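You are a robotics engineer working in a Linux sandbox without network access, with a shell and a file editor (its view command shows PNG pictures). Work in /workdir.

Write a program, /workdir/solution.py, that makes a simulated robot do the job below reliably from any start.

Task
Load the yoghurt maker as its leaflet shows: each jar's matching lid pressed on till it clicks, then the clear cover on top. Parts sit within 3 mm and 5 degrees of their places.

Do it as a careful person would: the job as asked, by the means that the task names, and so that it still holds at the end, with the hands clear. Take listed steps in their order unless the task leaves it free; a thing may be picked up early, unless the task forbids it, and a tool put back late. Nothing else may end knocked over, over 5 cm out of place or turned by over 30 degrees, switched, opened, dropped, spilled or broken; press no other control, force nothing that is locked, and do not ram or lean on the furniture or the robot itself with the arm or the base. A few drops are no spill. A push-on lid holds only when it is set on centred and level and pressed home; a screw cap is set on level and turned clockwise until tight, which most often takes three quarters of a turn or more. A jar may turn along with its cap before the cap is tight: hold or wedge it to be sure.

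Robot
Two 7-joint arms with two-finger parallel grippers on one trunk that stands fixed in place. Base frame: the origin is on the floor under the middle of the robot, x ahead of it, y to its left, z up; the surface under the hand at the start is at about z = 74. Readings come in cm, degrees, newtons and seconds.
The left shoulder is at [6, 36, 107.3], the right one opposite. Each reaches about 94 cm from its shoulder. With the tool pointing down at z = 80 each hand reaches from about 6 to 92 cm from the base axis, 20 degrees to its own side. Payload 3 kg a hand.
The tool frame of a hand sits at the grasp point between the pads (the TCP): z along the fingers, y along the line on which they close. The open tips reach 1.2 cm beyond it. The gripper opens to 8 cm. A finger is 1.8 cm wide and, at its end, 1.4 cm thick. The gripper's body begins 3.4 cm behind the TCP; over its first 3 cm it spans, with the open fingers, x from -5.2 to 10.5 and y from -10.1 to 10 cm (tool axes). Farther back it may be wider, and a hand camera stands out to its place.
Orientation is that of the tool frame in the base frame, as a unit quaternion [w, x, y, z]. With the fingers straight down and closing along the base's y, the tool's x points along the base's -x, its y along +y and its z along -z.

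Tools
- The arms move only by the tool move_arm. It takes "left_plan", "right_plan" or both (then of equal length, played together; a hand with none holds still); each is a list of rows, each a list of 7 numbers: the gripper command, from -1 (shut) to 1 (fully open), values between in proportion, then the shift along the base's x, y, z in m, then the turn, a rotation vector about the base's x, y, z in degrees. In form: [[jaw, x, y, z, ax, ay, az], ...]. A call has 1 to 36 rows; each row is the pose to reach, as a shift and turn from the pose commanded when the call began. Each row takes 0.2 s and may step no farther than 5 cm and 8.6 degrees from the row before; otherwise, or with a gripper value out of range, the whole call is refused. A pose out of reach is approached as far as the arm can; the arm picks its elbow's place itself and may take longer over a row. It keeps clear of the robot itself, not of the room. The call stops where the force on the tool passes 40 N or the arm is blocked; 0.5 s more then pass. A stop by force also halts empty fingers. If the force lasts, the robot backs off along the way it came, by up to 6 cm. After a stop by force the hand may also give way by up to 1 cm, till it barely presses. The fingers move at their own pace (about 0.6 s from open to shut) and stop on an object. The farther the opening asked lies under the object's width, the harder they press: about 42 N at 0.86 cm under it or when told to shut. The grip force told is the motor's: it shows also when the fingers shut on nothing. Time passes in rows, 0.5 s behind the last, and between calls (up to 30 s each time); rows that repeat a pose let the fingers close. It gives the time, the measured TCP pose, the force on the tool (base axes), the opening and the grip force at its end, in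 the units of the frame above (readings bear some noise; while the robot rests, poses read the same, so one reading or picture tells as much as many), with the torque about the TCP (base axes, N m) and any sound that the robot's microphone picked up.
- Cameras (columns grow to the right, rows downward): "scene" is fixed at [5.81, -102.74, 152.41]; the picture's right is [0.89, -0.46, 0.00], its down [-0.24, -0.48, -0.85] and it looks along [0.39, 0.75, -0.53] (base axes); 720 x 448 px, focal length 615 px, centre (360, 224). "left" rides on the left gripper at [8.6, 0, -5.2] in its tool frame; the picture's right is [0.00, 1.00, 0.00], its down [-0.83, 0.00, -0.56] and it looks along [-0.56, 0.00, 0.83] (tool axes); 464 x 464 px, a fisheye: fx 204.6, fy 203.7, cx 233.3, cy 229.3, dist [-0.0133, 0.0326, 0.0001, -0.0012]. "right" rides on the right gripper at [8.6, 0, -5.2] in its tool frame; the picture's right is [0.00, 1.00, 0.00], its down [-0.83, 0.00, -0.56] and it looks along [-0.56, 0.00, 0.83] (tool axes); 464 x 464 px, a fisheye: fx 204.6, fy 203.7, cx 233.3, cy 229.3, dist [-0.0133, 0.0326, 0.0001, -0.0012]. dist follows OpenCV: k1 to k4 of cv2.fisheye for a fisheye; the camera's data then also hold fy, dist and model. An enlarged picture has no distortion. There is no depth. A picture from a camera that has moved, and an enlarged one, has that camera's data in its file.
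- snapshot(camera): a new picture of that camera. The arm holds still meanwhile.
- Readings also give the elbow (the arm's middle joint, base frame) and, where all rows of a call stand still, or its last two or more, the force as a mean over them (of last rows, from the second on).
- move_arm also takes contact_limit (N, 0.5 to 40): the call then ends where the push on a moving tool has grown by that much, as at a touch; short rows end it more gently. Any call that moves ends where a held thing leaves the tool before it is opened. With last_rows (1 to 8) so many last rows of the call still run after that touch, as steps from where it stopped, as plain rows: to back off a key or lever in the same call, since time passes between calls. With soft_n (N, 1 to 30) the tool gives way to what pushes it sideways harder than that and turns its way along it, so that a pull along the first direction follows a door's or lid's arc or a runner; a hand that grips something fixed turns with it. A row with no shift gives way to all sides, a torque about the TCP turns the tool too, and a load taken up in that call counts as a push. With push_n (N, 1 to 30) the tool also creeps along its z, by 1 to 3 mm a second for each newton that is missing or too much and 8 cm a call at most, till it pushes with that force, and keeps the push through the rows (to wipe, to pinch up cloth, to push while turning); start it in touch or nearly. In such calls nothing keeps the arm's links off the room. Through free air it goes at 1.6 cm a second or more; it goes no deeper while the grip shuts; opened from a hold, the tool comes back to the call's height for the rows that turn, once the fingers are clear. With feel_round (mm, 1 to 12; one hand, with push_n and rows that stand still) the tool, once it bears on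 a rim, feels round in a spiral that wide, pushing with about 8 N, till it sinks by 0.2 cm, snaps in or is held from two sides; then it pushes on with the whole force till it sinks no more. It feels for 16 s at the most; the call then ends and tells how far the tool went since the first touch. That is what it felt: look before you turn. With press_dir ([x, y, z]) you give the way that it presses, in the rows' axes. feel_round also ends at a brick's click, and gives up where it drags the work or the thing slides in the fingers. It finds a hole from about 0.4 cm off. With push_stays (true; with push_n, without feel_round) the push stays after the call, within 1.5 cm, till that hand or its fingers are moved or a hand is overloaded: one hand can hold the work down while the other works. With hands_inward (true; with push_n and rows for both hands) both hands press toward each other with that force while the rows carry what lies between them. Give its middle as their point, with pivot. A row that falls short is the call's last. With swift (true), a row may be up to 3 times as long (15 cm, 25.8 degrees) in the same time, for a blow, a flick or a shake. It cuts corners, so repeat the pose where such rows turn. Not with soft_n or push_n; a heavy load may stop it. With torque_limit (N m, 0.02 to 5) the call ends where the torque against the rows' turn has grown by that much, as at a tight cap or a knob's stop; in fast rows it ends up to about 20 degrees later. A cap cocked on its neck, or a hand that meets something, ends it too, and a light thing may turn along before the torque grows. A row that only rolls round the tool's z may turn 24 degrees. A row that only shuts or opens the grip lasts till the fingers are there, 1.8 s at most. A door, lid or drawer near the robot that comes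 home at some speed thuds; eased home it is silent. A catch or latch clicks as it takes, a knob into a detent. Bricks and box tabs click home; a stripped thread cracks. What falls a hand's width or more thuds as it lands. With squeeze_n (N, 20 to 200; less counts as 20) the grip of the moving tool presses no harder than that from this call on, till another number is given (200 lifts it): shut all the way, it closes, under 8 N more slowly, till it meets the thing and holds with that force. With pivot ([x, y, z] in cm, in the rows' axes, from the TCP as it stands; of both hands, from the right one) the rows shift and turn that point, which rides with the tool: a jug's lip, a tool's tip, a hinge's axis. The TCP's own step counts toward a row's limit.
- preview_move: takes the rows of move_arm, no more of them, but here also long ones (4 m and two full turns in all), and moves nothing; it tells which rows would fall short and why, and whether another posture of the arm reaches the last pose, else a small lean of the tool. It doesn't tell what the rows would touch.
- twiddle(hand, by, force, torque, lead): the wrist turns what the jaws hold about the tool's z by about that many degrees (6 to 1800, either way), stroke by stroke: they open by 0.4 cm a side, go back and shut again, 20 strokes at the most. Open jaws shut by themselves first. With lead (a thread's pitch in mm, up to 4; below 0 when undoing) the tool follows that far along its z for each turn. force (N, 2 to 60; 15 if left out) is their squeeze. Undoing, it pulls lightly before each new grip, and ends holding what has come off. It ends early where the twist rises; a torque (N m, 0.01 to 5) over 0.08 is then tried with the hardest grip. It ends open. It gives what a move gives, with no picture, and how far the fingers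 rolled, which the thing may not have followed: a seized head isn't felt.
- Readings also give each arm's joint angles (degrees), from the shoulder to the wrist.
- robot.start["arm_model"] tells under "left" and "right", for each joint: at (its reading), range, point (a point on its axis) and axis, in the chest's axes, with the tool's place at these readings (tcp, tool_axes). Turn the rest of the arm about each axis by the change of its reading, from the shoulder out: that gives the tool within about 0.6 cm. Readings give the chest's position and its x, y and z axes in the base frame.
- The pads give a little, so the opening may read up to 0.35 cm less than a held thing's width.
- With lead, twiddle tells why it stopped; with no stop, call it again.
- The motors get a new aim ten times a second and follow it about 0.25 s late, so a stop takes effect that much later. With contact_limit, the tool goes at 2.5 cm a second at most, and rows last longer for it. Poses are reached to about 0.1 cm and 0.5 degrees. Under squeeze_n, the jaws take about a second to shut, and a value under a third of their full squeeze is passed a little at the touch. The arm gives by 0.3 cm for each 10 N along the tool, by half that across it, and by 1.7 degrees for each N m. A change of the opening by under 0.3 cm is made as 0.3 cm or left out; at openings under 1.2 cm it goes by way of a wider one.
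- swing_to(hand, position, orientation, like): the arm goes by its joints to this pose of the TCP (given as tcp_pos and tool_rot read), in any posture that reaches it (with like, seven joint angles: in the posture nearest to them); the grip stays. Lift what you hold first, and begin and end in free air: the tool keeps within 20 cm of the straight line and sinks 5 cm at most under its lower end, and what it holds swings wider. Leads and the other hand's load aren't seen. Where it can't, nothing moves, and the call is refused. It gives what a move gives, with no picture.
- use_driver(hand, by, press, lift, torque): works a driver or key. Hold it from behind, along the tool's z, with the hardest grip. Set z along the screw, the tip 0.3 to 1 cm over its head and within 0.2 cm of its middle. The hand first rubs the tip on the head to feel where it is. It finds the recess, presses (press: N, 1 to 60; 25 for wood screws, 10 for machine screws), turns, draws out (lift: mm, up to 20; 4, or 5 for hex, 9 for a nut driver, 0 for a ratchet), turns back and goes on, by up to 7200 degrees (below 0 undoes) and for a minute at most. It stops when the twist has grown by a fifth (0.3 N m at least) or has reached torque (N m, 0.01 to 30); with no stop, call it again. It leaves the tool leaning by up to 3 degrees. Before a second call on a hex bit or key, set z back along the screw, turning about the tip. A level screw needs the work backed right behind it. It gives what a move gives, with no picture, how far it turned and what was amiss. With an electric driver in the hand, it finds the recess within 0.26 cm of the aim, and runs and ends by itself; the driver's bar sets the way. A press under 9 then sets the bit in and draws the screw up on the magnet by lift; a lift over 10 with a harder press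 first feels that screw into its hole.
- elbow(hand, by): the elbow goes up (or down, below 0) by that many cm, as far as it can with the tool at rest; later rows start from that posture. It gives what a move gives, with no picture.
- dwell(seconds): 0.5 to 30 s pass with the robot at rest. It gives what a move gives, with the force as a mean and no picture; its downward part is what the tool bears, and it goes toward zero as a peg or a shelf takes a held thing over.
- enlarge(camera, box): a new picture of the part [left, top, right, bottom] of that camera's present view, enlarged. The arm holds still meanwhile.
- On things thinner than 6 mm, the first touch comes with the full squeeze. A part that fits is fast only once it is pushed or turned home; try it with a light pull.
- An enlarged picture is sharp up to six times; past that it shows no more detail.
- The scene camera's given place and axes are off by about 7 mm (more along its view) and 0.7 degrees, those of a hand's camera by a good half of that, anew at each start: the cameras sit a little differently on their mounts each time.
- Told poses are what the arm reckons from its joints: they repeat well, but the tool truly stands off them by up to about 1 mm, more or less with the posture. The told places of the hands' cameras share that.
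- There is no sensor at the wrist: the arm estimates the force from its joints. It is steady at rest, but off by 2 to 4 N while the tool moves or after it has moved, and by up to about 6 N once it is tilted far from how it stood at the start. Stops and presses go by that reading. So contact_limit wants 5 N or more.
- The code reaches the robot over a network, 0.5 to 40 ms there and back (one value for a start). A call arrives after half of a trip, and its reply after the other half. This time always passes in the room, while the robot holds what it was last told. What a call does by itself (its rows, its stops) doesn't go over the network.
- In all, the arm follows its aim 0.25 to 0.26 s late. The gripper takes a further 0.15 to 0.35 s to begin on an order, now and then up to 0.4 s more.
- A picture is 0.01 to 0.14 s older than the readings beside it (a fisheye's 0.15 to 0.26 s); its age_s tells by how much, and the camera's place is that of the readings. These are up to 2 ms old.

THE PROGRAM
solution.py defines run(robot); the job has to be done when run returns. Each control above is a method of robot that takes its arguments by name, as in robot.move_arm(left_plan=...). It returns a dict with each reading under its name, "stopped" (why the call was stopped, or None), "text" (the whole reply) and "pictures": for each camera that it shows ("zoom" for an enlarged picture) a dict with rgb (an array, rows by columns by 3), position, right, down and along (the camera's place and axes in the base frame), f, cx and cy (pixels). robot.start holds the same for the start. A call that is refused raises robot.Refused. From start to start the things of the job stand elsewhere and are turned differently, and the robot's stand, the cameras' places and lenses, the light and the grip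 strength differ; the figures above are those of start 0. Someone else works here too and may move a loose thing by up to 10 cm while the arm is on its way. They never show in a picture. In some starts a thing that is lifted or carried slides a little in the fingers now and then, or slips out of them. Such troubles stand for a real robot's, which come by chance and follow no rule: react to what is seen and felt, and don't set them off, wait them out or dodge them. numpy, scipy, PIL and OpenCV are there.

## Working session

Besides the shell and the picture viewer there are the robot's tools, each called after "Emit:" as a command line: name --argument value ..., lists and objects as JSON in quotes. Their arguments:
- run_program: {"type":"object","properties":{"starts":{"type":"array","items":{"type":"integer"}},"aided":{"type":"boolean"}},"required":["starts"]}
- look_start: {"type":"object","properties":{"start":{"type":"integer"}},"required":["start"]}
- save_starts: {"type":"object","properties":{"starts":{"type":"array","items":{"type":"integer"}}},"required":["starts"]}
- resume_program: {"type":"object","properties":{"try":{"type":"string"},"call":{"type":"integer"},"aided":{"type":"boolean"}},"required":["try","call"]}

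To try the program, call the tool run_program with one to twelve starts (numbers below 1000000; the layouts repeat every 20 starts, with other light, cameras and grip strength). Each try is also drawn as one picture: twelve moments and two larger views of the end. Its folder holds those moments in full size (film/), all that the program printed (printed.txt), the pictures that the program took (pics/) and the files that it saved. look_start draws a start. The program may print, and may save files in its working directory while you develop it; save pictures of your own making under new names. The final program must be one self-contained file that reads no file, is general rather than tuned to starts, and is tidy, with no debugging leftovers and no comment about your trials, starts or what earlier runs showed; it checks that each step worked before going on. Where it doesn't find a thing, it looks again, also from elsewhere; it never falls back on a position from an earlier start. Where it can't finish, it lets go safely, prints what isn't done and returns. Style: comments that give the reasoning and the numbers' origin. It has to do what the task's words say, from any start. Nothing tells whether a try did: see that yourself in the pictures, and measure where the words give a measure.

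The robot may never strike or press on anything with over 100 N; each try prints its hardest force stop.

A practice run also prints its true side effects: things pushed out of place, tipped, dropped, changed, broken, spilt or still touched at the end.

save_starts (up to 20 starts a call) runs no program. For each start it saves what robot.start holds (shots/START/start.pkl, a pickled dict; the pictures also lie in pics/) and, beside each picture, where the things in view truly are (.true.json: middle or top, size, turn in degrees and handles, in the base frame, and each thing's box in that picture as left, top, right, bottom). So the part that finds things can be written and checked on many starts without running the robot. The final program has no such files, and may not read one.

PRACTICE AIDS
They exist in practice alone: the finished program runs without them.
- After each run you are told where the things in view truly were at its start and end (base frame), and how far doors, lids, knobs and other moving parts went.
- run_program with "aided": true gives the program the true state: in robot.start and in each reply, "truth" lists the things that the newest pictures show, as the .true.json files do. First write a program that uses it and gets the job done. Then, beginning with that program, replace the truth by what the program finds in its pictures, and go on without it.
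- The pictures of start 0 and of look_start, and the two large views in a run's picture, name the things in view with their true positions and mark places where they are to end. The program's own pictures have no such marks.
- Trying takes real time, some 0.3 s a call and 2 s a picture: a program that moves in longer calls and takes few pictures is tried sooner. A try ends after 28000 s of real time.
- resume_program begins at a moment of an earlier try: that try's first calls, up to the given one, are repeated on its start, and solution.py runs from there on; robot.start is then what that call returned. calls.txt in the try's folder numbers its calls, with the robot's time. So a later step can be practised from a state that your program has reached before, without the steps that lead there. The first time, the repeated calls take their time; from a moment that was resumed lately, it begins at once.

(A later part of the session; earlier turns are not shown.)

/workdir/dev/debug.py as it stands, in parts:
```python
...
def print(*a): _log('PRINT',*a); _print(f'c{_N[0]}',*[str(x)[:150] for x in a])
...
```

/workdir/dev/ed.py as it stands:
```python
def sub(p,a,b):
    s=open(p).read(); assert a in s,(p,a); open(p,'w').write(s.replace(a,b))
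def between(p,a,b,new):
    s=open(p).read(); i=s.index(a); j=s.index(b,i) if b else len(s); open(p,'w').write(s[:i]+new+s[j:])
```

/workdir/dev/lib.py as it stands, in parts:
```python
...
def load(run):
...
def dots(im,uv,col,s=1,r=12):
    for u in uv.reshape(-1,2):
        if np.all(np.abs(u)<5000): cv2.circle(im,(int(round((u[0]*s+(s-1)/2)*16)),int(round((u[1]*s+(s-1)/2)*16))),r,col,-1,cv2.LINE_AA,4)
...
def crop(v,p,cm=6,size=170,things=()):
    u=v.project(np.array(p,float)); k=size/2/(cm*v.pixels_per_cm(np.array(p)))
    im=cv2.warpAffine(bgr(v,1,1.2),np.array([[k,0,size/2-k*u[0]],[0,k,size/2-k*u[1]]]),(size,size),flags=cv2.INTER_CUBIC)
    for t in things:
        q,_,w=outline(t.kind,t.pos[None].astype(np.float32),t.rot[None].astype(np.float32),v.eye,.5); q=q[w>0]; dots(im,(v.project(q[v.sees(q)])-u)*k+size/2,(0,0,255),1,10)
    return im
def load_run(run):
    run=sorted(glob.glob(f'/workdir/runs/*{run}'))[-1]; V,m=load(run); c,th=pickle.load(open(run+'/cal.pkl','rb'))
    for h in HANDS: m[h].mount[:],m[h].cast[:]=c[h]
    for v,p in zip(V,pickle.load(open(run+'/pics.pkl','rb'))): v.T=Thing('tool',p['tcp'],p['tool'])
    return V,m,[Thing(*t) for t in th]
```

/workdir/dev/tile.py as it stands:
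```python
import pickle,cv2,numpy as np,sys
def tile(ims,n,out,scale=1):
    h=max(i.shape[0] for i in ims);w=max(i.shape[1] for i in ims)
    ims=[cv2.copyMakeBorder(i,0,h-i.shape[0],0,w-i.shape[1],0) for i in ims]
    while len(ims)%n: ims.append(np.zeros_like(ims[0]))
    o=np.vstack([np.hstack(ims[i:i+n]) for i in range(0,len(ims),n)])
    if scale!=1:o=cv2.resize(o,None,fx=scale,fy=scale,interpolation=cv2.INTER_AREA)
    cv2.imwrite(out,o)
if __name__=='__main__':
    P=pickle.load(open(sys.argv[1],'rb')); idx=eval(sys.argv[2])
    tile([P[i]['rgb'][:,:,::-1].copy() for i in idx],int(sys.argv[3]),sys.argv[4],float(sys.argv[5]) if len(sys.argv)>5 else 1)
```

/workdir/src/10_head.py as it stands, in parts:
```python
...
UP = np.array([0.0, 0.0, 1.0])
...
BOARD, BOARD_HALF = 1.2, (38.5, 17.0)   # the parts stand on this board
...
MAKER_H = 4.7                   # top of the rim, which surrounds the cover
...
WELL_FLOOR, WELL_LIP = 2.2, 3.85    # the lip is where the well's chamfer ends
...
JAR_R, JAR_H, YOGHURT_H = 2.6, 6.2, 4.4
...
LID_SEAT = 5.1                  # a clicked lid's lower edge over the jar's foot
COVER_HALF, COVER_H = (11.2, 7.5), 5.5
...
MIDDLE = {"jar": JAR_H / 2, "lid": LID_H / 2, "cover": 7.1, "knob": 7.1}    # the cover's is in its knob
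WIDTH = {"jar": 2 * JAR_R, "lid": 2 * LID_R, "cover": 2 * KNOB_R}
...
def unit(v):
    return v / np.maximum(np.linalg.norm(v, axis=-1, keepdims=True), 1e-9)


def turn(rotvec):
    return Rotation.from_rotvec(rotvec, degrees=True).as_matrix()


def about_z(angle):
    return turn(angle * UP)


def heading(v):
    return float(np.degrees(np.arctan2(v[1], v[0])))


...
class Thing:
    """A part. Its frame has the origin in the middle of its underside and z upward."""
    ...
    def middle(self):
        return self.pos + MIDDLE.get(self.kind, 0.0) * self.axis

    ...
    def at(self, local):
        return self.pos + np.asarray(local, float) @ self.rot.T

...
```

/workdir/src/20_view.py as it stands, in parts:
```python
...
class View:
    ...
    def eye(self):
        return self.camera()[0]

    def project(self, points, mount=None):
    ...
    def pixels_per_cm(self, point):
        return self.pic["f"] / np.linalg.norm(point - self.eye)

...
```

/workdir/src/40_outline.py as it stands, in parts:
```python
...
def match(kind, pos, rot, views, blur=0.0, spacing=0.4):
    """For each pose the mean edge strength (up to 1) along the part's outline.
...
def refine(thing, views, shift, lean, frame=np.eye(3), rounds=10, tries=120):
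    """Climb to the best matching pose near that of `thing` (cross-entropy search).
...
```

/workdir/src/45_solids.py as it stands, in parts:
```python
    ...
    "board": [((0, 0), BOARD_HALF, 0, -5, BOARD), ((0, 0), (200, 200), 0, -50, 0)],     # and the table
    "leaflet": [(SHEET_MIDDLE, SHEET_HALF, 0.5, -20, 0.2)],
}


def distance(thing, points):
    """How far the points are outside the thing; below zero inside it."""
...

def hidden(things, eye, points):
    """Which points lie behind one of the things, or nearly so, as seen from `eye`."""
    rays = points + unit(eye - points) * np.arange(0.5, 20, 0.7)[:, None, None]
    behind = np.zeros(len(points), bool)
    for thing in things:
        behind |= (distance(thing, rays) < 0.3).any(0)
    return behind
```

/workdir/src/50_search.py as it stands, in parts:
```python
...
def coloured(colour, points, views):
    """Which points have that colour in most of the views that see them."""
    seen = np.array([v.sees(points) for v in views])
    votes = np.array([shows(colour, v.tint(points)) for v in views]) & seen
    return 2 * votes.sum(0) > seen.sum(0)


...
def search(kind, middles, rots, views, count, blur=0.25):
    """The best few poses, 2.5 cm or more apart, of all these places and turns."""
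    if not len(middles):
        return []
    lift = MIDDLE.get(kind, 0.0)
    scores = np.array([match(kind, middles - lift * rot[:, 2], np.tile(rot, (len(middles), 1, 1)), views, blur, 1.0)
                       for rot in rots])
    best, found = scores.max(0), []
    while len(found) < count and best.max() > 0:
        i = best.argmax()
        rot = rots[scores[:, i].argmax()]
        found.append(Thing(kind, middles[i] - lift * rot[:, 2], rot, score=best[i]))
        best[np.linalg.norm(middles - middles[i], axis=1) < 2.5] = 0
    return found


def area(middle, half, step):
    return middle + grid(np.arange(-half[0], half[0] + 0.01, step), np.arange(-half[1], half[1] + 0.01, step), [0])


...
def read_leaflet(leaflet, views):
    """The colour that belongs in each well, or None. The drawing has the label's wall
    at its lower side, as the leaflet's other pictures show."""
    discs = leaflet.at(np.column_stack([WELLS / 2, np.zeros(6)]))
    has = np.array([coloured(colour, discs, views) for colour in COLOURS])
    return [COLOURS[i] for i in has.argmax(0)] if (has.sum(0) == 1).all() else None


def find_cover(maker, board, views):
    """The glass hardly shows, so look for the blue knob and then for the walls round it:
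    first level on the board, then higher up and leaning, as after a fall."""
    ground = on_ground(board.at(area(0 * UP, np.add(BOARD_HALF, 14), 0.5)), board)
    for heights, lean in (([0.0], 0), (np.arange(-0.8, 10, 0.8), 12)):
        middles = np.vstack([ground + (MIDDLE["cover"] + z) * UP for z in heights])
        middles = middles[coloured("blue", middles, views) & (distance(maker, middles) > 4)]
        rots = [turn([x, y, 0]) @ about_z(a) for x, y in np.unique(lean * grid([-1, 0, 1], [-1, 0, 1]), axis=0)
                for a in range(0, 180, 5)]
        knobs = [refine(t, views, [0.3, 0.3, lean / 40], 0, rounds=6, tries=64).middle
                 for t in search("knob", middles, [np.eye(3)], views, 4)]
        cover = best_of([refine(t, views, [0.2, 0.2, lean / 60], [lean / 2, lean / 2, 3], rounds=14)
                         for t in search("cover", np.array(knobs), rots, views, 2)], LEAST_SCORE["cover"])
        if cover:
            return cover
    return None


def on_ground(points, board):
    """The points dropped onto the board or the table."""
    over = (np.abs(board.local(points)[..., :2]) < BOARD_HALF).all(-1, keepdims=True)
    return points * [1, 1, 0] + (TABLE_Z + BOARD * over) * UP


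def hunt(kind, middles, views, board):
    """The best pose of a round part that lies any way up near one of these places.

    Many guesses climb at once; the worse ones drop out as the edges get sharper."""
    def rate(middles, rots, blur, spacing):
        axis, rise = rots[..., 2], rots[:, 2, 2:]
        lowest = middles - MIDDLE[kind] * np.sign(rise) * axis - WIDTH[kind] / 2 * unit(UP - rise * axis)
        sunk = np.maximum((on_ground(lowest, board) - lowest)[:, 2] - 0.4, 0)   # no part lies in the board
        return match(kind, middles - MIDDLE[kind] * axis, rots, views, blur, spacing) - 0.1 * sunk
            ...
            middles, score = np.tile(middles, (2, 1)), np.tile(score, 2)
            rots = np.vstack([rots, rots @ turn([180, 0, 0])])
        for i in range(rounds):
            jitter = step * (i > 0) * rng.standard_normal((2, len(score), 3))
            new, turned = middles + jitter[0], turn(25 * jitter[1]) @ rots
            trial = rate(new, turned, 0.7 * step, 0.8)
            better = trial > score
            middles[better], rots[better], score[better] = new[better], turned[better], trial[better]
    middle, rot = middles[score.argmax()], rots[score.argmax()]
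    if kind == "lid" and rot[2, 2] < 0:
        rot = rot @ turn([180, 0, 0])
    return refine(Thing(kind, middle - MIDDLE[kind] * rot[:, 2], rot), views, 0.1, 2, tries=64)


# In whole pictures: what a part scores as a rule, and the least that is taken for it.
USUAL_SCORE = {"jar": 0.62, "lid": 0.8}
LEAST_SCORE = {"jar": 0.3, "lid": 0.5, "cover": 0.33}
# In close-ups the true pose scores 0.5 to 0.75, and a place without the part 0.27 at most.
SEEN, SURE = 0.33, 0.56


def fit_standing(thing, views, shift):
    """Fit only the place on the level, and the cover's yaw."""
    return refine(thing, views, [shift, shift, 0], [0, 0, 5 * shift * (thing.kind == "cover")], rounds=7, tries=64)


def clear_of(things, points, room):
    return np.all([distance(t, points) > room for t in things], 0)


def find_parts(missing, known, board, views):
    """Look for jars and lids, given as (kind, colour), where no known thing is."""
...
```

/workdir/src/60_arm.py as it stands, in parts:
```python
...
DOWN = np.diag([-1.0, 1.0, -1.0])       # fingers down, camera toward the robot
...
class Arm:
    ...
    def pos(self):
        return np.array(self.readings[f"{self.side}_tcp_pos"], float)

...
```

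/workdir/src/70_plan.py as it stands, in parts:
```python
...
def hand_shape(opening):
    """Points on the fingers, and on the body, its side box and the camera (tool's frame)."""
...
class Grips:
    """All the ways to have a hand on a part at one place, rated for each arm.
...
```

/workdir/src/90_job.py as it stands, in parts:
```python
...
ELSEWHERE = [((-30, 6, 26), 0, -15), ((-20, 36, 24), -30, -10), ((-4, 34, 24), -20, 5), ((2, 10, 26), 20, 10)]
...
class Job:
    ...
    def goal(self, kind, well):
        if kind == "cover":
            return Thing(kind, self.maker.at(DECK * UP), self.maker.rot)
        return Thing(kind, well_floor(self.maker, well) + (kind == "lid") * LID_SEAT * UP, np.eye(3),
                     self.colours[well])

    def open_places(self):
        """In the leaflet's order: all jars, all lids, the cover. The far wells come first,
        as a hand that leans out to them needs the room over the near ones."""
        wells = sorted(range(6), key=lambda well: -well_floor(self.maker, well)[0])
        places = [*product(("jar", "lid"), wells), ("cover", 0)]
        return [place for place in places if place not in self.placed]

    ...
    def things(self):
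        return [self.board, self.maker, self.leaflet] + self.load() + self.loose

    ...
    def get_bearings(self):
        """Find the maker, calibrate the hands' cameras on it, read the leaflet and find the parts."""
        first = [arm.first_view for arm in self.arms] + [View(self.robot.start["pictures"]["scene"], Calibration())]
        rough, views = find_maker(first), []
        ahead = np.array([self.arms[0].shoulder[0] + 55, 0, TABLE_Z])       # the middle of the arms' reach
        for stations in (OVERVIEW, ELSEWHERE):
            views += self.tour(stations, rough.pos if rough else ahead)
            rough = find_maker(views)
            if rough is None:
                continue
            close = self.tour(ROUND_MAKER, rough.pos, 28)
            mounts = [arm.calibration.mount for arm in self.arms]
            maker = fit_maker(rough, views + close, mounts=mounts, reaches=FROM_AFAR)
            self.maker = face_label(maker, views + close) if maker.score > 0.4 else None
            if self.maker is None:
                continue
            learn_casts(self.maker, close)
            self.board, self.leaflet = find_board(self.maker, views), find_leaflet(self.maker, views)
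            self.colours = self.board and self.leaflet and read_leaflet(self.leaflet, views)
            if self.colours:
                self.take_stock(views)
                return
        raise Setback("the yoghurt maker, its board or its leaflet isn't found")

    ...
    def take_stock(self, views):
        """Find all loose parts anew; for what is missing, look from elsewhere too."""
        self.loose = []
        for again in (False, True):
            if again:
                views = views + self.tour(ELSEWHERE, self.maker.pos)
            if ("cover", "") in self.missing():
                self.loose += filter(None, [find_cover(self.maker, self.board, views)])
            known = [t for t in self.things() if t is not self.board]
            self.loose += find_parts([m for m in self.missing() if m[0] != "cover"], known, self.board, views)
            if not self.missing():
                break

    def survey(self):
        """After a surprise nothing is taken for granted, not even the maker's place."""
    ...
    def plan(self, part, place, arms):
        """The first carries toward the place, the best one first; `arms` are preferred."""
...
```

```bash
cd /workdir && f() { dev/lg $1 $2 $3 ${4:-170} | grep -v "untwist\|fit_maker\|standing <[a-z]* \(seated jar\|lid\)"; }; echo 24; f 017_start24 146 156; f 017_start24 396 410 | tail -12; echo 29; f 017_start29 222 233 | tail; echo 26; f 017_start26 208 214
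```

```text
24
c147 p37 t206 standing <green jar [77.11 40.21 75.2 ] lean 0.0 yaw 0.0 s0.75>
c149 p37 t211 take <hold <green jar [0.72 0.01 4.18] lean 170.0 yaw 129.3 s0.68> gap 5.14 F29.6>
c150 p37 t212 TRUTH green yoghurt jar [77.10, 40.40, 90.00] -58.00 0
c151 p37 t216 TRUTH green yoghurt jar [78.50, 5.50, 90.00] -77.00 0
c152 p38 t216 measure None <green jar [0.67 0.09 4.19] lean 170.4 yaw 129.3 s0.67> <green jar [78.56 5.34 86.94] lean 0.6 yaw -19.0 s0.67> 5.14
c153 p39 t216 aim <green jar [78.52 5.34 77.36] lean 0.0 yaw 0.0 s0.00>
c155 p39 t219 TRUTH green yoghurt jar [78.80, 6.10, 86.80] -81.00 20
c155 p39 t219 TRUTH green yoghurt jar [79.30, 4.70, 81.20] -127.00 71
c155 p39 t219 PRINT Looking again: the left hand can't get where it should
c156 p39 t220 TRUTH green yoghurt jar [78.30, 5.70, 88.70] -81.00 19
c156 p39 t220 TRUTH green yoghurt jar [79.20, 4.70, 81.20] -125.00 69
c401 p100 t570 standing <pink jar [66.73 23.92 77.74] lean 90.6 yaw -144.8 s0.75>
c403 p100 t576 take <hold <pink jar [ 2.93 -0.01 3.35] lean 135.0 yaw 178.4 s0.55> gap 5.12 F30.2>
c404 p100 t578 TRUTH pink yoghurt jar [66.50, 27.00, 91.00] -173.00 90
c405 p100 t582 TRUTH pink yoghurt jar [70.10, 11.80, 89.70] 117.00 1
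c406 p101 t582 measure None <pink jar [3.01 0.01 3.52] lean 135.5 yaw 178.4 s0.67> <pink jar [70.17 11.8 86.59] lean 0.9 yaw 41.3 s0.67> 5.12
c407 p102 t582 aim <pink jar [70.07 11.79 77.36] lean 0.0 yaw 0.0 s0.00>
c408 p102 t584 TRUTH pink yoghurt jar [70.00, 11.70, 89.60] 117.00 1
c409 p102 t585 reply move_arm stopped in row 4 (left hand): the force on the tool passed its limit at 77 N (the readings []
c409 p102 t585 TRUTH pink yoghurt jar [70.00, 11.30, 87.20] 120.00 9
c409 p102 t585 TRUTH green yoghurt jar [69.80, 12.60, 81.20] -139.00 69
c409 p102 t585 PRINT Looking again: stopped in row 4 (left hand): the force on the tool passed its limit at 77 N (the readings are from after the stop); the commanded pos
c410 p102 t586 TRUTH pink yoghurt jar [70.00, 11.40, 90.80] 120.00 9
29
c227 p55 t318 TRUTH white yoghurt jar [72.90, 6.80, 90.00] 179.00 0
c228 p55 t320 TRUTH white yoghurt jar [60.50, -2.00, 90.10] 129.00 0
c229 p56 t320 measure None <white jar [-0.01 0.09 4.24] lean 179.8 yaw 177.8 s0.66> <white jar [60.64 -1.97 86.98] lean 0.3 yaw -27.7 s0.66> 5.19
c230 p57 t320 aim <white jar [60.54 -1.92 77.44] lean 0.0 yaw 0.0 s0.00>
c231 p57 t322 TRUTH white yoghurt jar [60.40, -2.00, 90.00] 129.00 0
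c232 p57 t323 reply move_arm stopped in row 4 (left hand): the force on the tool passed its limit at 48 N (the readings []
c232 p57 t323 TRUTH white yoghurt jar [60.90, -2.10, 88.50] 129.00 1
c232 p57 t323 TRUTH green yoghurt jar [59.10, -4.80, 82.30] -37.00 0
c232 p57 t323 PRINT Looking again: stopped in row 4 (left hand): the force on the tool passed its limit at 48 N (the readings are from after the stop); the commanded pose
c233 p57 t324 TRUTH white yoghurt jar [60.80, -2.10, 91.40] 129.00 1
26
c208 p53 t280 TRUTH pink yoghurt jar [66.70, 33.30, 90.00] 98.00 0
c209 p53 t283 TRUTH pink yoghurt jar [80.00, 11.90, 90.20] 48.00 0
c210 p54 t283 measure None <pink jar [0.32 0.04 4.24] lean 175.4 yaw 149.3 s0.66> <pink jar [80.08 11.79 87.02] lean 0.5 yaw -49.1 s0.66> 5.15
c211 p55 t283 aim <pink jar [80.13 11.82 77.4 ] lean 0.0 yaw 0.0 s0.00>
c212 p55 t284 TRUTH pink yoghurt jar [80.20, 11.90, 90.10] 48.00 0
c213 p55 t286 TRUTH pink yoghurt jar [80.10, 11.80, 80.50] -113.00 0
c213 p55 t286 TRUTH pink yoghurt jar [80.40, 12.10, 86.70] 44.00 0
c213 p55 t286 PRINT Looking again: the left hand can't get where it should
c214 p55 t287 TRUTH pink yoghurt jar [80.00, 12.10, 88.80] 44.00 0
```

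```bash
cd /workdir && f() { dev/lg $1 $2 $3 ${4:-110} | grep " hunt\|PRINT\|look_closely"; dev/lg $1 $2 $3 2000 | grep take_stock | sed 's/None.*missing/missing/' ; }; for a in "21 321 445" "24 80 140" "25 542 606" "26 106 190" "29 129 215" "31 180 295" "35 280 334" "22 487 570"; do set -- $a; echo == $1; f 017_start$1 $2 $3; done
```

```text
== 21
c375 p94 t531 hunt <jar [74.38 21.71 77.88] lean 90.6 yaw 7.8 s0.39>
c375 p94 t531 hunt <jar [48.65 5.98 80.03] lean 175.5 yaw -0.5 s0.29>
c375 p94 t531 hunt <jar [68.44 7.06 79.18] lean 45.9 yaw -79.8 s0.56>
c406 p102 t587 hunt <jar [48.23 6.14 79.98] lean 171.2 yaw 177.0 s0.26>
c406 p102 t587 hunt <jar [68.46 7.05 79.18] lean 45.9 yaw -94.4 s0.53>
c416 p104 t610 hunt <jar [74.37 21.76 77.86] lean 90.3 yaw -167.6 s0.68>
c416 p104 t610 look_closely <white jar [74.37 21.76 77.86] lean 90.3 yaw -167.6 s0.68>
c442 p112 t666 PRINT Looking again: no jar that is due was found where it can be gripped
c406 p102 t587 take_stock missing [[jar, pink]]
== 24
c133 p34 t170 hunt <jar [75.97 29.52 75.26] lean 0.1 yaw -18.6 s0.43>
c133 p34 t170 hunt <jar [90.59 58.66 79.23] lean 125.8 yaw 173.9 s0.39>
c133 p34 t170 take_stock missing []
== 25
c595 p149 t730 hunt <jar [88.52 36.23 78.76] lean 118.5 yaw -136.4 s0.41>
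c605 p151 t753 hunt <jar [90.71 39.2 81.09] lean 151.9 yaw -174.8 s0.49>
c605 p151 t753 look_closely <green jar [90.71 39.2 81.09] lean 151.9 yaw -174.8 s0.49>
c605 p151 t753 PRINT Looking again: no part that is due can be gripped and brought to its place
c595 p149 t730 take_stock missing []
== 26
c159 p42 t195 hunt <jar [50.56 29.72 74.6 ] lean 0.8 yaw -23.0 s0.30>
c159 p42 t195 hunt <jar [80.3 11.95 78.5 ] lean 20.6 yaw -32.4 s0.57>
c190 p50 t245 hunt <jar [97.64 -6.93 78.82] lean 116.6 yaw 43.8 s0.24>
c190 p50 t245 hunt <jar [80.3 12.02 78.48] lean 21.1 yaw -163.4 s0.55>
c190 p50 t245 take_stock missing [[jar, pink]]
== 29
c184 p46 t242 hunt <jar [72.95 6.83 75.36] lean 1.8 yaw 21.9 s0.43>
c184 p46 t242 hunt <jar [93.48 35.99 76.1 ] lean 61.2 yaw -169.6 s0.36>
c194 p48 t272 look_closely <green jar [71.31 17.26 75.2 ] lean 0.0 yaw 0.0 s0.68>
c184 p46 t242 take_stock missing []
== 31
c231 p58 t297 hunt <jar [ 49.26 -26.57 80.1 ] lean 171.7 yaw 176.1 s0.40>
c259 p66 t337 hunt <jar [ 49.3 -26.55 79.97] lean 174.3 yaw -23.6 s0.33>
c268 p68 t353 look_closely <green jar [80.68 23.7 75.2 ] lean 0.0 yaw 0.0 s0.63>
c294 p76 t407 PRINT Looking again: no jar that is due was found where it can be gripped
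c259 p66 t337 take_stock missing [[jar, pink]]
== 35
c333 p84 t451 hunt <jar [99.21 38.47 78.9 ] lean 120.4 yaw -100.1 s0.37>
c333 p84 t451 PRINT Looking again: no jar that is due was found where it can be gripped
c333 p84 t451 take_stock missing []
== 22
c542 p131 t740 hunt <lid [ 60.65 -18.96 75.27] lean 3.9 yaw 4.0 s0.82>
```

```bash
cd /workdir && cat > dev/cases.py <<'EOF'
# run, first picture of the survey, kind, colour, true middle, true tilt
CASES=[('017_start21',80,'jar','pink',[67.9,5.1,81.1],48),('017_start24',20,'jar','green',[79.3,4.7,81.1],60),('017_start25',135,'jar','green',[56.3,-12.9,81.3],48),
('017_start26',28,'jar','pink',[79.9,11.1,81.4],22),('017_start29',32,'jar','green',[59.1,-4.7,82.3],0),('017_start31',44,'jar','pink',[69.9,-4.0,81.2],58),
('017_start35',70,'jar','green',[81.4,-2.7,81.2],18),('017_start22',117,'lid','pink',[74.6,3.2,82.1],105),('017_start21',26,'jar','pink',[70.3,14.3,82.3],0),
('017_start24',128,'jar','pink',[66.2,34.8,78.3],180)]
EOF
cat > dev/t27.py <<'EOF'
from lib import *
from cases import *
ims=[]
for run,p,k,c,m,t in CASES[:8]:
    V,_,F=load_run(run)
    ims+=[crop(V[p+i],m,6,170) for i in (2,3,4,7,10,11,12,13)]
tile(ims,8,'dev/a.png')
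EOF
timeout 300 python3 dev/t27.py
```

```text
(no output)
```

View /workdir/dev/a.png

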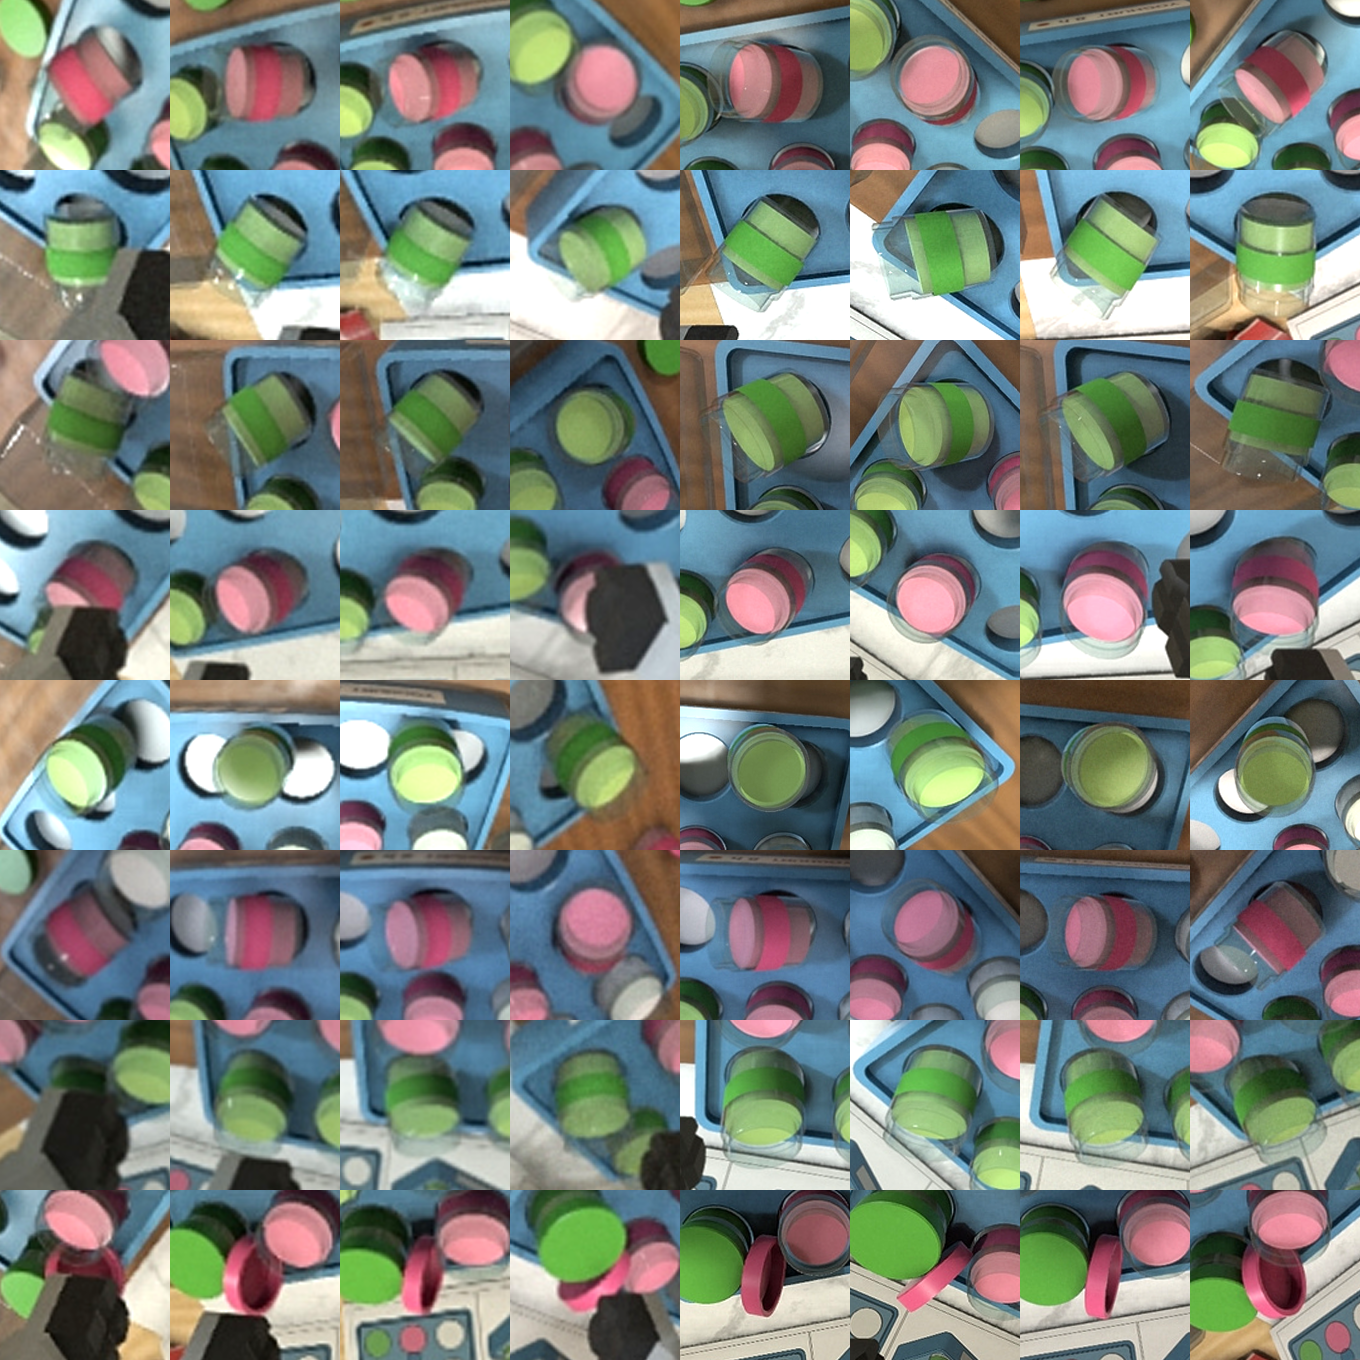

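```bash
cd /workdir && cat > /tmp/e4.py <<'EOF'
import sys; sys.path.insert(0,'dev')
from ed import *
p='src/45_solids.py'
sub(p,'''def hidden(things''','''def overlap(kind, middles, things):
    """How deep a jar or lid with its middle at these places would at least cut into other things."""
    half = min(MIDDLE[kind], WIDTH[kind] / 2)
    return np.max([half - NESTING.get((kind, t.kind), 0) - distance(t, middles) for t in things], 0, initial=0)


def hidden(things''')
sub(p,'''-20, 0.2)],
}
''','''-20, 0.2)],
}
NESTING = {("jar", "maker"): MAKER_H - WELL_FLOOR, ("lid", "jar"): JAR_H - LID_SEAT}     # these are hollow
''')
p='src/50_search.py'
between(p,'def hunt(kind','    if not len(middles):\n        return None','''def hunt(kind, middles, views, board, others):
    """The best pose of a round part that lies any way up near one of these places.

    Many guesses climb at once; the worse ones drop out as the edges get sharper."""
    def rate(middles, rots, blur, spacing):
        axis, rise = rots[..., 2], rots[:, 2, 2:]
        lowest = middles - MIDDLE[kind] * np.sign(rise) * axis - WIDTH[kind] / 2 * unit(UP - rise * axis)
        sunk = np.maximum(-distance(board, lowest), overlap(kind, middles, others))
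        return match(kind, middles - MIDDLE[kind] * axis, rots, views, blur, spacing) - 0.2 * np.maximum(sunk - 0.4, 0)

''')
between(p,'    middle, rot = middles[score.argmax()], rots[score.argmax()]','def fit_standing','''    middle, rot = middles[score.argmax()], rots[score.argmax()]
    if kind == "lid" and rot[2, 2] < 0:
        rot = rot @ turn([180, 0, 0])
    part = refine(Thing(kind, middle - MIDDLE[kind] * rot[:, 2], rot), views, 0.1, 2, tries=64)
    return replace(part, score=rate(part.middle[None], part.rot[None], 0, 0.4)[0])


# In whole pictures: what a part scores as a rule, and the shares of that from which it is taken
# for the part at once, and for want of a better one. Other things reach 0.65 of it.
USUAL_SCORE = {"jar": 0.62, "lid": 0.8, "cover": 0.6}
CLEAR_SHARE, LEAST_SHARE = 0.72, 0.5
# In close-ups the true pose scores 0.5 to 0.75, and a place without the part 0.27 at most.
SEEN, SURE = 0.33, 0.56


''')
sub(p,'LEAST_SCORE["cover"])','LEAST_SHARE * USUAL_SCORE["cover"])')
between(p,'def clear_of',None,'''def find_parts(missing, known, board, views, share):
    """Look for jars and lids, given as (kind, colour), where no known thing is."""
    missing, found = list(missing), []

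    def places(kind, colour, middles):
        middles = middles[overlap(kind, middles, known + found) < 0.6]
        return middles[coloured(colour, middles, views)]

    def claim(parts, share):
        """One kind can pass for the other at a lower score, so the best matches get their room first."""
        for part in sorted(parts, key=lambda t: -t.score / USUAL_SCORE[t.kind]):
            if (part.score > share * USUAL_SCORE[part.kind] and (part.kind, part.colour) in missing
                    and len(places(part.kind, part.colour, part.middle[None]))):
                missing.remove((part.kind, part.colour))
                found.append(part)

    # Most parts stand level on the board or beside it.
    ground = on_ground(board.at(area(0 * UP, np.add(BOARD_HALF, 14), 0.6)), board)
    claim([replace(fit_standing(t, views, 0.3), colour=colour) for kind, colour in sorted(set(missing))
           for t in search(kind, places(kind, colour, ground + MIDDLE[kind] * UP), [np.eye(3)], views, 3)],
          CLEAR_SHARE)

    # The rest is tipped over, or lies on top of the maker, the cover or another part.
    ground = on_ground(board.at(area(0 * UP, np.add(BOARD_HALF, 18), 1.1)), board)
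    above = np.vstack([ground + z * UP for z in np.arange(4.2, 12.1, 1.3)])
    above = above[np.min([distance(t, above - 3 * UP) for t in known + found if t.kind != "leaflet"], 0) < 0.5]
    for kind, colour in sorted(missing, reverse=True):
        parts = [hunt(kind, places(kind, colour, middles), views, board, known + found)
                 for middles in (ground + (2.9 if kind == "jar" else 1.5) * UP, above)]
        claim([replace(part, colour=colour) for part in parts if part], share)
    return found
''')
p='src/90_job.py'
sub(p,'''        for again in (False, True):
            if again:
''','''        for share in (CLEAR_SHARE, LEAST_SHARE):
            if share == LEAST_SHARE:
''')
sub(p,'''            self.loose += find_parts([m for m in self.missing() if m[0] != "cover"], known, self.board, views)''','''            self.loose += find_parts([m for m in self.missing() if m[0] != "cover"], known, self.board, views, share)''')
sub(p,'''        self.take_stock(views)
        for kind, well in before''','''        self.take_stock(views + close)
        for kind, well in before''')
EOF
python3 /tmp/e4.py
cat > dev/t28.py <<'EOF'
# replay the search of a survey: the known things are what the log's take_stock had right, plus the load
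from lib import *
from cases import *
import re
def state(run,p):
    """true jars/lids/cover as last logged before picture p+14"""
    L=open(f'runs/{run}/log.txt').read().split('\n'); ts=[l for l in L if 'take_stock' in l and int(l.split()[1][1:])>p][0]
    return int(ts.split()[1][1:])
class FakeJob(Job):
    def __init__(s,V,p,F,cols): 
        s.maker,s.board,s.leaflet=F; s.V,s.p=V,p; s.colours=cols; s.loose=[]; s.placed=set(); s.clicked=set(); s.hold=None
    def tour(s,st,*a):
        n=2*len(st); r=s.V[s.p:min(s.p+n,s.end)]; s.p+=n; s.more=st is ELSEWHERE; return r
_h=hunt
def hunt(*a):
    r=_h(*a); 
    if r: print(f'     hunt {r.kind} n{len(a[1])} {r.middle} lean {r.lean:.0f} s{r.score:.2f}')
    return r
find_parts.__globals__['hunt']=hunt
for i in eval(sys.argv[1]):
    run,p,k,c,m,t=CASES[i]; V,_,F=load_run(run); j=FakeJob(V,p,F,read_leaflet(F[2],V[:10])); j.end=state(run,p); t0=time.time()
    print(i,run,c,k,m,t); j.survey(); b=min([x for x in j.loose if x.kind==k] or j.loose,key=lambda x:np.linalg.norm(x.middle-m))
    print(f'   -> {b.name} off {np.linalg.norm(b.middle-m):.1f} lean {b.lean:.0f} s{b.score:.2f}',len(j.placed),'placed; missing',j.missing(),'again',j.more,f'{time.time()-t0:.0f}s')
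    others=[x for x in j.things() if x is not b]; pickle.dump((b.__dict__,[x.__dict__ for x in j.loose],j.maker.__dict__,j.placed,j.colours),open(f'/tmp/case{i}.pkl','wb'))
EOF
export OMP_NUM_THREADS=1 OPENBLAS_NUM_THREADS=1; (timeout 550 python3 dev/t28.py "range(5)" > /tmp/a.txt 2>&1 &  timeout 550 python3 dev/t28.py "range(5,10)" > /tmp/b.txt 2>&1; wait); cat /tmp/a.txt /tmp/b.txt
```

```text
0 017_start21 pink jar [67.9, 5.1, 81.1] 48
     hunt jar n1846 [73.89 24.77 77.86] lean 90 s0.41
     hunt jar n301 [66.85 13.61 79.48] lean 155 s0.24
     hunt jar n77 [ 92.64 -20.99  76.8 ] lean 101 s0.22
     hunt jar n70 [67.7   5.   81.35] lean 46 s0.56
     hunt jar n1841 [73.93 24.76 77.83] lean 91 s0.41
     hunt jar n317 [66.86 13.64 79.62] lean 174 s0.23
   -> pink jar off 0.3 lean 46 s0.56 4 placed; missing [] again True 63s
1 017_start24 green jar [79.3, 4.7, 81.1] 60
     hunt jar n1911 [76.   29.54 78.42] lean 1 s0.44
     hunt jar n480 [69.83 11.75 79.54] lean 159 s0.30
     hunt jar n52 [92.   60.74 77.42] lean 54 s0.37
     hunt jar n106 [79.3   4.6  80.99] lean 61 s0.48
     hunt jar n1911 [76.   29.54 78.42] lean 1 s0.44
     hunt jar n436 [69.79 11.74 79.66] lean 159 s0.30
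   -> green jar off 0.2 lean 61 s0.48 0 placed; missing [] again True 54s
2 017_start25 green jar [56.3, -12.9, 81.3] 48
     hunt jar n47 [90.23 38.14 77.34] lean 118 s0.38
     hunt jar n67 [ 56.41 -12.96  81.3 ] lean 48 s0.54
   -> green jar off 0.1 lean 48 s0.54 5 placed; missing [] again False 16s
3 017_start26 pink jar [79.9, 11.1, 81.4] 22
     hunt jar n83 [ 98.76 -10.08  77.18] lean 66 s0.24
     hunt jar n105 [79.84 10.98 81.41] lean 21 s0.57
   -> pink jar off 0.1 lean 21 s0.57 1 placed; missing [] again False 19s
4 017_start29 green jar [59.1, -4.7, 82.3] 0
     hunt jar n1699 [72.94  6.76 78.45] lean 1 s0.45
     hunt jar n334 [59.64 -3.31 81.18] lean 130 s0.31
     hunt jar n32 [91.74 34.16 77.49] lean 119 s0.35
     hunt jar n74 [59.12 -4.72 82.38] lean 1 s0.58
   -> green jar off 0.1 lean 1 s0.58 2 placed; missing [] again False 34s
5 017_start31 pink jar [69.9, -4.0, 81.2] 58
     hunt jar n101 [ 89.07 -38.62  77.56] lean 118 s0.23
     hunt jar n77 [69.7 -4.5 81.2] lean 58 s0.54
   -> pink jar off 0.5 lean 58 s0.54 4 placed; missing [] again False 17s
6 017_start35 green jar [81.4, -2.7, 81.2] 18
     hunt jar n68 [101.    40.35  77.41] lean 120 s0.35
     hunt jar n85 [81.46 -2.79 81.21] lean 18 s0.51
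   -> green jar off 0.1 lean 18 s0.51 5 placed; missing [] again False 16s
7 017_start22 pink lid [74.6, 3.2, 82.1] 105
     hunt lid n112 [ 60.66 -19.01  75.74] lean 2 s0.66
     hunt lid n130 [ 60.66 -18.96  76.05] lean 9 s0.57
     hunt lid n110 [ 60.65 -18.99  75.77] lean 1 s0.63
     hunt lid n121 [74.66  3.18 81.91] lean 76 s0.44
   -> pink lid off 0.2 lean 76 s0.44 7 placed; missing [] again True 21s
8 017_start21 pink jar [70.3, 14.3, 82.3] 0
     hunt jar n1846 [77.1  42.89 78.54] lean 2 s0.43
     hunt jar n388 [67.95  6.21 79.63] lean 166 s0.27
     hunt jar n1846 [77.1  42.89 78.54] lean 2 s0.43
     hunt jar n388 [67.95  6.21 79.63] lean 166 s0.27
     hunt jar n83 [ 93.66 -25.77  77.48] lean 115 s0.25
     hunt jar n81 [70.38 14.27 82.41] lean 1 s0.55
     hunt jar n1846 [77.1  42.89 78.54] lean 2 s0.43
     hunt jar n375 [67.96  6.2  79.61] lean 160 s0.27
     hunt jar n1815 [78.62 26.9  78.42] lean 2 s0.43
     hunt jar n375 [67.96  6.2  79.61] lean 160 s0.27
   -> pink jar off 0.1 lean 1 s0.55 1 placed; missing [] again True 85s
9 017_start24 pink jar [66.2, 34.8, 78.3] 180
     hunt jar n53 [92.09 61.01 77.44] lean 60 s0.38
     hunt jar n173 [69.71 12.65 81.12] lean 69 s0.50
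     hunt jar n53 [92.09 61.01 77.44] lean 60 s0.38
     hunt jar n102 [79.3   4.38 81.05] lean 58 s0.47
   -> pink jar off 0.2 lean 0 s0.45 3 placed; missing [] again False 26s
```

```bash
cd /workdir && cat > dev/t29.py <<'EOF'
from lib import *
V,_,F=load_run('017_start22'); b=Thing(**pickle.load(open('/tmp/case7.pkl','rb'))[0])
r=b.rot@turn([180,0,0]); b=refine(replace(b,rot=r,pos=b.middle-.65*r[:,2]),V[127:131],.1,2); print(b.lean,b.score)
ims=[]
for i in (127,129,130):
    v=V[i]; im=crop(v,b.middle,3.6,460,[b]); im=np.clip(im*1.6,0,255).astype(np.uint8)
    u=v.project(b.middle); k=230/(3.6*v.pixels_per_cm(b.middle)); a=np.linspace(0,6.28,30)
    for rr,z,c in((2.62,0,(0,255,255)),(2.62,1.1,(255,255,0))):
        dots(im,(v.project(b.at(np.stack([rr*np.cos(a),rr*np.sin(a),z+0*a],-1)))-u)*k+230,c,1,14)
    ims.append(im)
tile(ims,3,'dev/a.png')
EOF
timeout 200 python3 dev/t29.py
```

```text
103.68155749395845 0.5140018641066877
```

View /workdir/dev/a.png

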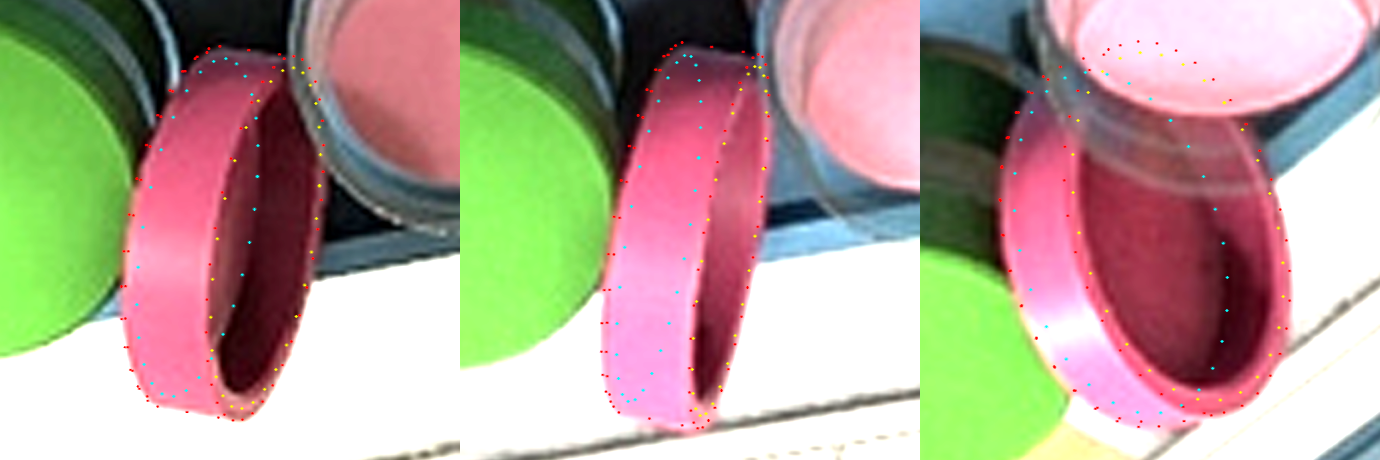

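```bash
cd /workdir && cat > dev/t30.py <<'EOF'
from lib import *
from cases import *
class Rb: start=pickle.load(open('shots/0/start.pkl','rb'))
def eul(r): y,p,q=Rotation.from_matrix(r@DOWN).as_euler('ZYX',degrees=True); return f'{y:.0f}/{-p:.0f}/{q:.0f}'
def job_of(i):
    run=CASES[i][0]; c,th=pickle.load(open(f'runs/{run}/cal.pkl','rb')); j=Job(Rb); j.maker,j.board,j.leaflet=[Thing(*t) for t in th]
    b,loose,mk,j.placed,j.colours=pickle.load(open(f'/tmp/case{i}.pkl','rb')); j.maker=Thing(**mk); j.loose=[Thing(**x) for x in loose]
    j.confirmed=lambda cs:cs[0]
    return j,min(j.loose,key=lambda x:np.linalg.norm(x.pos-b['pos']))
def show(c): return f"{c.part.name} {c.arm.side[0]} {eul(c.pick[1])}>{eul(c.put[1])} to {c.goal.middle} lean {c.goal.lean:.0f} c{c.cost:.0f}"
if __name__=='__main__':
  for i in range(9):
    j,b=job_of(i)
    if i==7: r=b.rot@turn([180,0,0]); b.pos=b.middle-.65*r[:,2]; b.rot=r
    for pl in j.open_places():
        if j.goal(*pl).name==b.name:
            cs=j.plan(b,pl,j.arms); print(i,pl,show(cs[0]) if cs else None)
  j,b=job_of(7); j.loose.remove(b); cv=[t for t in j.loose if t.kind=='cover'][0]; tilts=np.arange(-180,180,5)
  for name,spot in(('board',np.array([55,15,75.2])),('cover',cv.at([7,4,COVER_H])),('cover',cv.at([7,-4,COVER_H]))):
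    for lean in (180,90,80,65,0):
        ok=np.zeros(72,bool)
        for yaw in range(0,360,45):
            r=about_z(yaw)@turn([0,lean,0]); a=np.radians(lean); t=Thing('lid',spot+UP*(2.8*np.sin(a)+.65*abs(np.cos(a)))-.65*r[:,2],r)
            ok|=np.isfinite(Grips(t,j.arms,j.things()).cost).any((0,2))
        print(name,lean,tilts[ok])
EOF
timeout 400 python3 dev/t30.py
```

```text
0 ('jar', 2) pink jar r 71/6/-0>150/-40/0 to [68.13  6.26 80.57] lean 0 c4
1 ('jar', 5) green jar l -41/9/0>90/-20/0 to [51.49 42.2  77.8 ] lean 90 c24
1 ('jar', 4) green jar l -41/9/0>-135/-20/0 to [ 63.37 -12.2   77.8 ] lean 90 c22
2 ('jar', 4) None
3 ('jar', 3) pink jar l -102/-11/4>-20/10/0 to [80.06 11.82 80.5 ] lean 0 c3
3 ('jar', 2) pink jar l -102/-11/4>-20/10/0 to [72.78 10.04 80.5 ] lean 0 c3
4 ('jar', 5) green jar r 27/1/-0>50/-0/0 to [ 66.88 -17.45  80.54] lean 0 c1
4 ('jar', 4) green jar r 27/1/-0>20/-0/0 to [ 59.4  -16.9   80.54] lean 0 c1
5 ('jar', 2) pink jar l -105/-13/0>30/45/0 to [69.95 -3.3  80.56] lean 0 c6
6 ('jar', 4) green jar r 45/33/4>90/50/0 to [80.91 -3.16 80.52] lean 0 c11
7 ('lid', 3) pink lid r 87/19/10>45/5/0 to [50.7   0.23 78.  ] lean 90 c28
7 ('lid', 2) pink lid r 87/19/10>45/5/0 to [50.7   0.23 78.  ] lean 90 c28
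8 ('jar', 3) pink jar l -12/1/0>-40/-0/0 to [75.54  7.44 80.57] lean 0 c1
8 ('jar', 2) pink jar l -12/1/0>-30/-0/0 to [68.14  6.24 80.57] lean 0 c1
board 180 [-180 -175 -170 -165 -160 -155 -150  125  130  135  140  145  150  155  160  165  170  175]
board 90 [-150 -145 -140 -135 -130 -125 -120 -115 -110 -105 -100  -95  -90  -85  -80  -75  -70  -65  -60  -55  -50   30   35   40   45   50   55   60   65   70   75   80   85
   90   95  100  105  110  115  120  125  130]
board 80 [-140 -135 -130 -125 -120 -115 -110 -105 -100  -95  -90  -85  -80  -75  -70  -65  -60  -55  -50  -45  -40   20   25   30   35   40   45   50   55   60   65   70   75
   80   85   90   95  100  105  110  115  120]
board 65 [-125 -120 -115 -110 -105 -100  -95  -90  -85  -80  -75  -70  -65  -60  -55  -50  -45  -40  -35  -30  -25    5   10   15   20   25   30   35   40   45   50   55   60
   65   70   75   80   85   90   95  100  105]
board 0 [-55 -50 -45 -40 -35 -30 -25 -20 -15 -10  -5   0   5  10  15  20  25  30]
cover 180 [-180 -175 -170 -165 -160 -155 -150 -145 -140 -135 -130 -125  120  125  130  135  140  145  150  155  160  165  170  175]
cover 90 [-150 -145 -140 -135 -130 -125 -120 -115 -110 -105 -100  -95  -90  -85  -80  -75  -70  -65  -60  -55  -50  -45  -40  -35  -30   30   35   40   45   50   55   60   65
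   70   75   80   85   90   95  100  105  110  115  120  125  130  135  140  145  150]
cover 80 [-140 -135 -130 -125 -120 -115 -110 -105 -100  -95  -90  -85  -80  -75  -70  -65  -60  -55  -50  -45  -40  -35  -30  -25  -20   20   25   30   35   40   45   50   55
   60   65   70   75   80   85   90   95  100  105  110  115  120  125  130  135  140]
cover 65 [-125 -120 -115 -110 -105 -100  -95  -90  -85  -80  -75  -70  -65  -60  -55  -50  -45  -40  -35  -30  -25  -20  -15  -10   -5    5   10   15   20   25   30   35   40
   45   50   55   60   65   70   75   80   85   90   95  100  105  110  115  120  125]
cover 0 [-60 -55 -50 -45 -40 -35 -30 -25 -20 -15 -10  -5   0   5  10  15  20  25  30  35  40  45  50  55]
cover 180 [-180 -175 -170 -165 -160 -155 -150 -145  125  130  135  140  145  150  155  160  165  170  175]
cover 90 [-150 -145 -140 -135 -130 -125 -120 -115 -110 -105 -100  -95  -90  -85  -80  -75  -70  -65  -60  -55  -50   30   35   40   45   50   55   60   65   70   75   80   85
   90   95  100  105  110  115  120  125  130]
cover 80 [-140 -135 -130 -125 -120 -115 -110 -105 -100  -95  -90  -85  -80  -75  -70  -65  -60  -55  -50  -45  -40   20   25   30   35   40   45   50   55   60   65   70   75
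   80   85   90   95  100  105  110  115  120]
cover 65 [-125 -120 -115 -110 -105 -100  -95  -90  -85  -80  -75  -70  -65  -60  -55  -50  -45  -40  -35  -30    5   10   15   20   25   30   35   40   45   50   55   60   65
   70   75   80   85   90   95  100  105]
cover 0 [-55 -50 -45 -40 -35 -30 -25 -20 -15 -10  -5   0   5  10  15  20  25  30]
```

```bash
cd /workdir && cat > dev/t31.py <<'EOF'
from t30 import *
for i in (2,1,6):
    j,b=job_of(i); oth=[t for t in j.things() if t is not b]; tilts=np.arange(-180,180,5)
    G=Grips(b,j.arms,oth); print(i,'lean dir',heading(b.axis),'pick',tilts[np.isfinite(G.cost).any((0,2))])
    us=(G.rot[...,2,2]<-.48)&(abs(G.rot[...,2,1])<.2); pos,rot=G.pos[us],G.rot[us]
    f,bd=(pos[:,None]+p@rot.transpose(0,2,1) for p in hand_shape(6.5))
    for t in oth:
        a,c=distance(t,f).min(1),distance(t,bd).min(1)
        if a.min()<.1 or c.min()<.4: print('   ',t.name,'fingers best %.2f ok %.2f'%(a.max(),(a>.1).mean()),'body ok %.2f'%(c>.4).mean())
EOF
timeout 400 python3 dev/t31.py
```

```text
2 lean dir -60.79020208771547 pick []
    board fingers best 5.97 ok 1.00 body ok 0.98
    maker fingers best 1.27 ok 0.60 body ok 0.86
    pink jar fingers best 5.00 ok 1.00 body ok 0.78
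    white jar fingers best 11.73 ok 1.00 body ok 0.99
    pink jar fingers best 3.93 ok 1.00 body ok 0.74
    green jar fingers best 0.73 ok 0.06 body ok 0.72
    cover fingers best 3.72 ok 1.00 body ok 0.83
1 lean dir -40.9763180074379 pick [70 75]
    board fingers best 5.50 ok 1.00 body ok 0.95
    maker fingers best 0.80 ok 0.32 body ok 0.81
    cover fingers best 3.75 ok 1.00 body ok 0.95
6 lean dir 37.161076561423705 pick [-70 -40 -35 -30  30  35  40  45  50  55  60  65  70]
    maker fingers best 1.17 ok 0.96 body ok 0.91
    leaflet fingers best 12.11 ok 1.00 body ok 1.00
    pink jar fingers best 5.19 ok 0.98 body ok 0.82
    white jar fingers best 11.67 ok 1.00 body ok 0.99
    white jar fingers best 12.17 ok 1.00 body ok 0.99
    pink jar fingers best 4.37 ok 1.00 body ok 0.83
    green jar fingers best 3.47 ok 0.54 body ok 0.66
```

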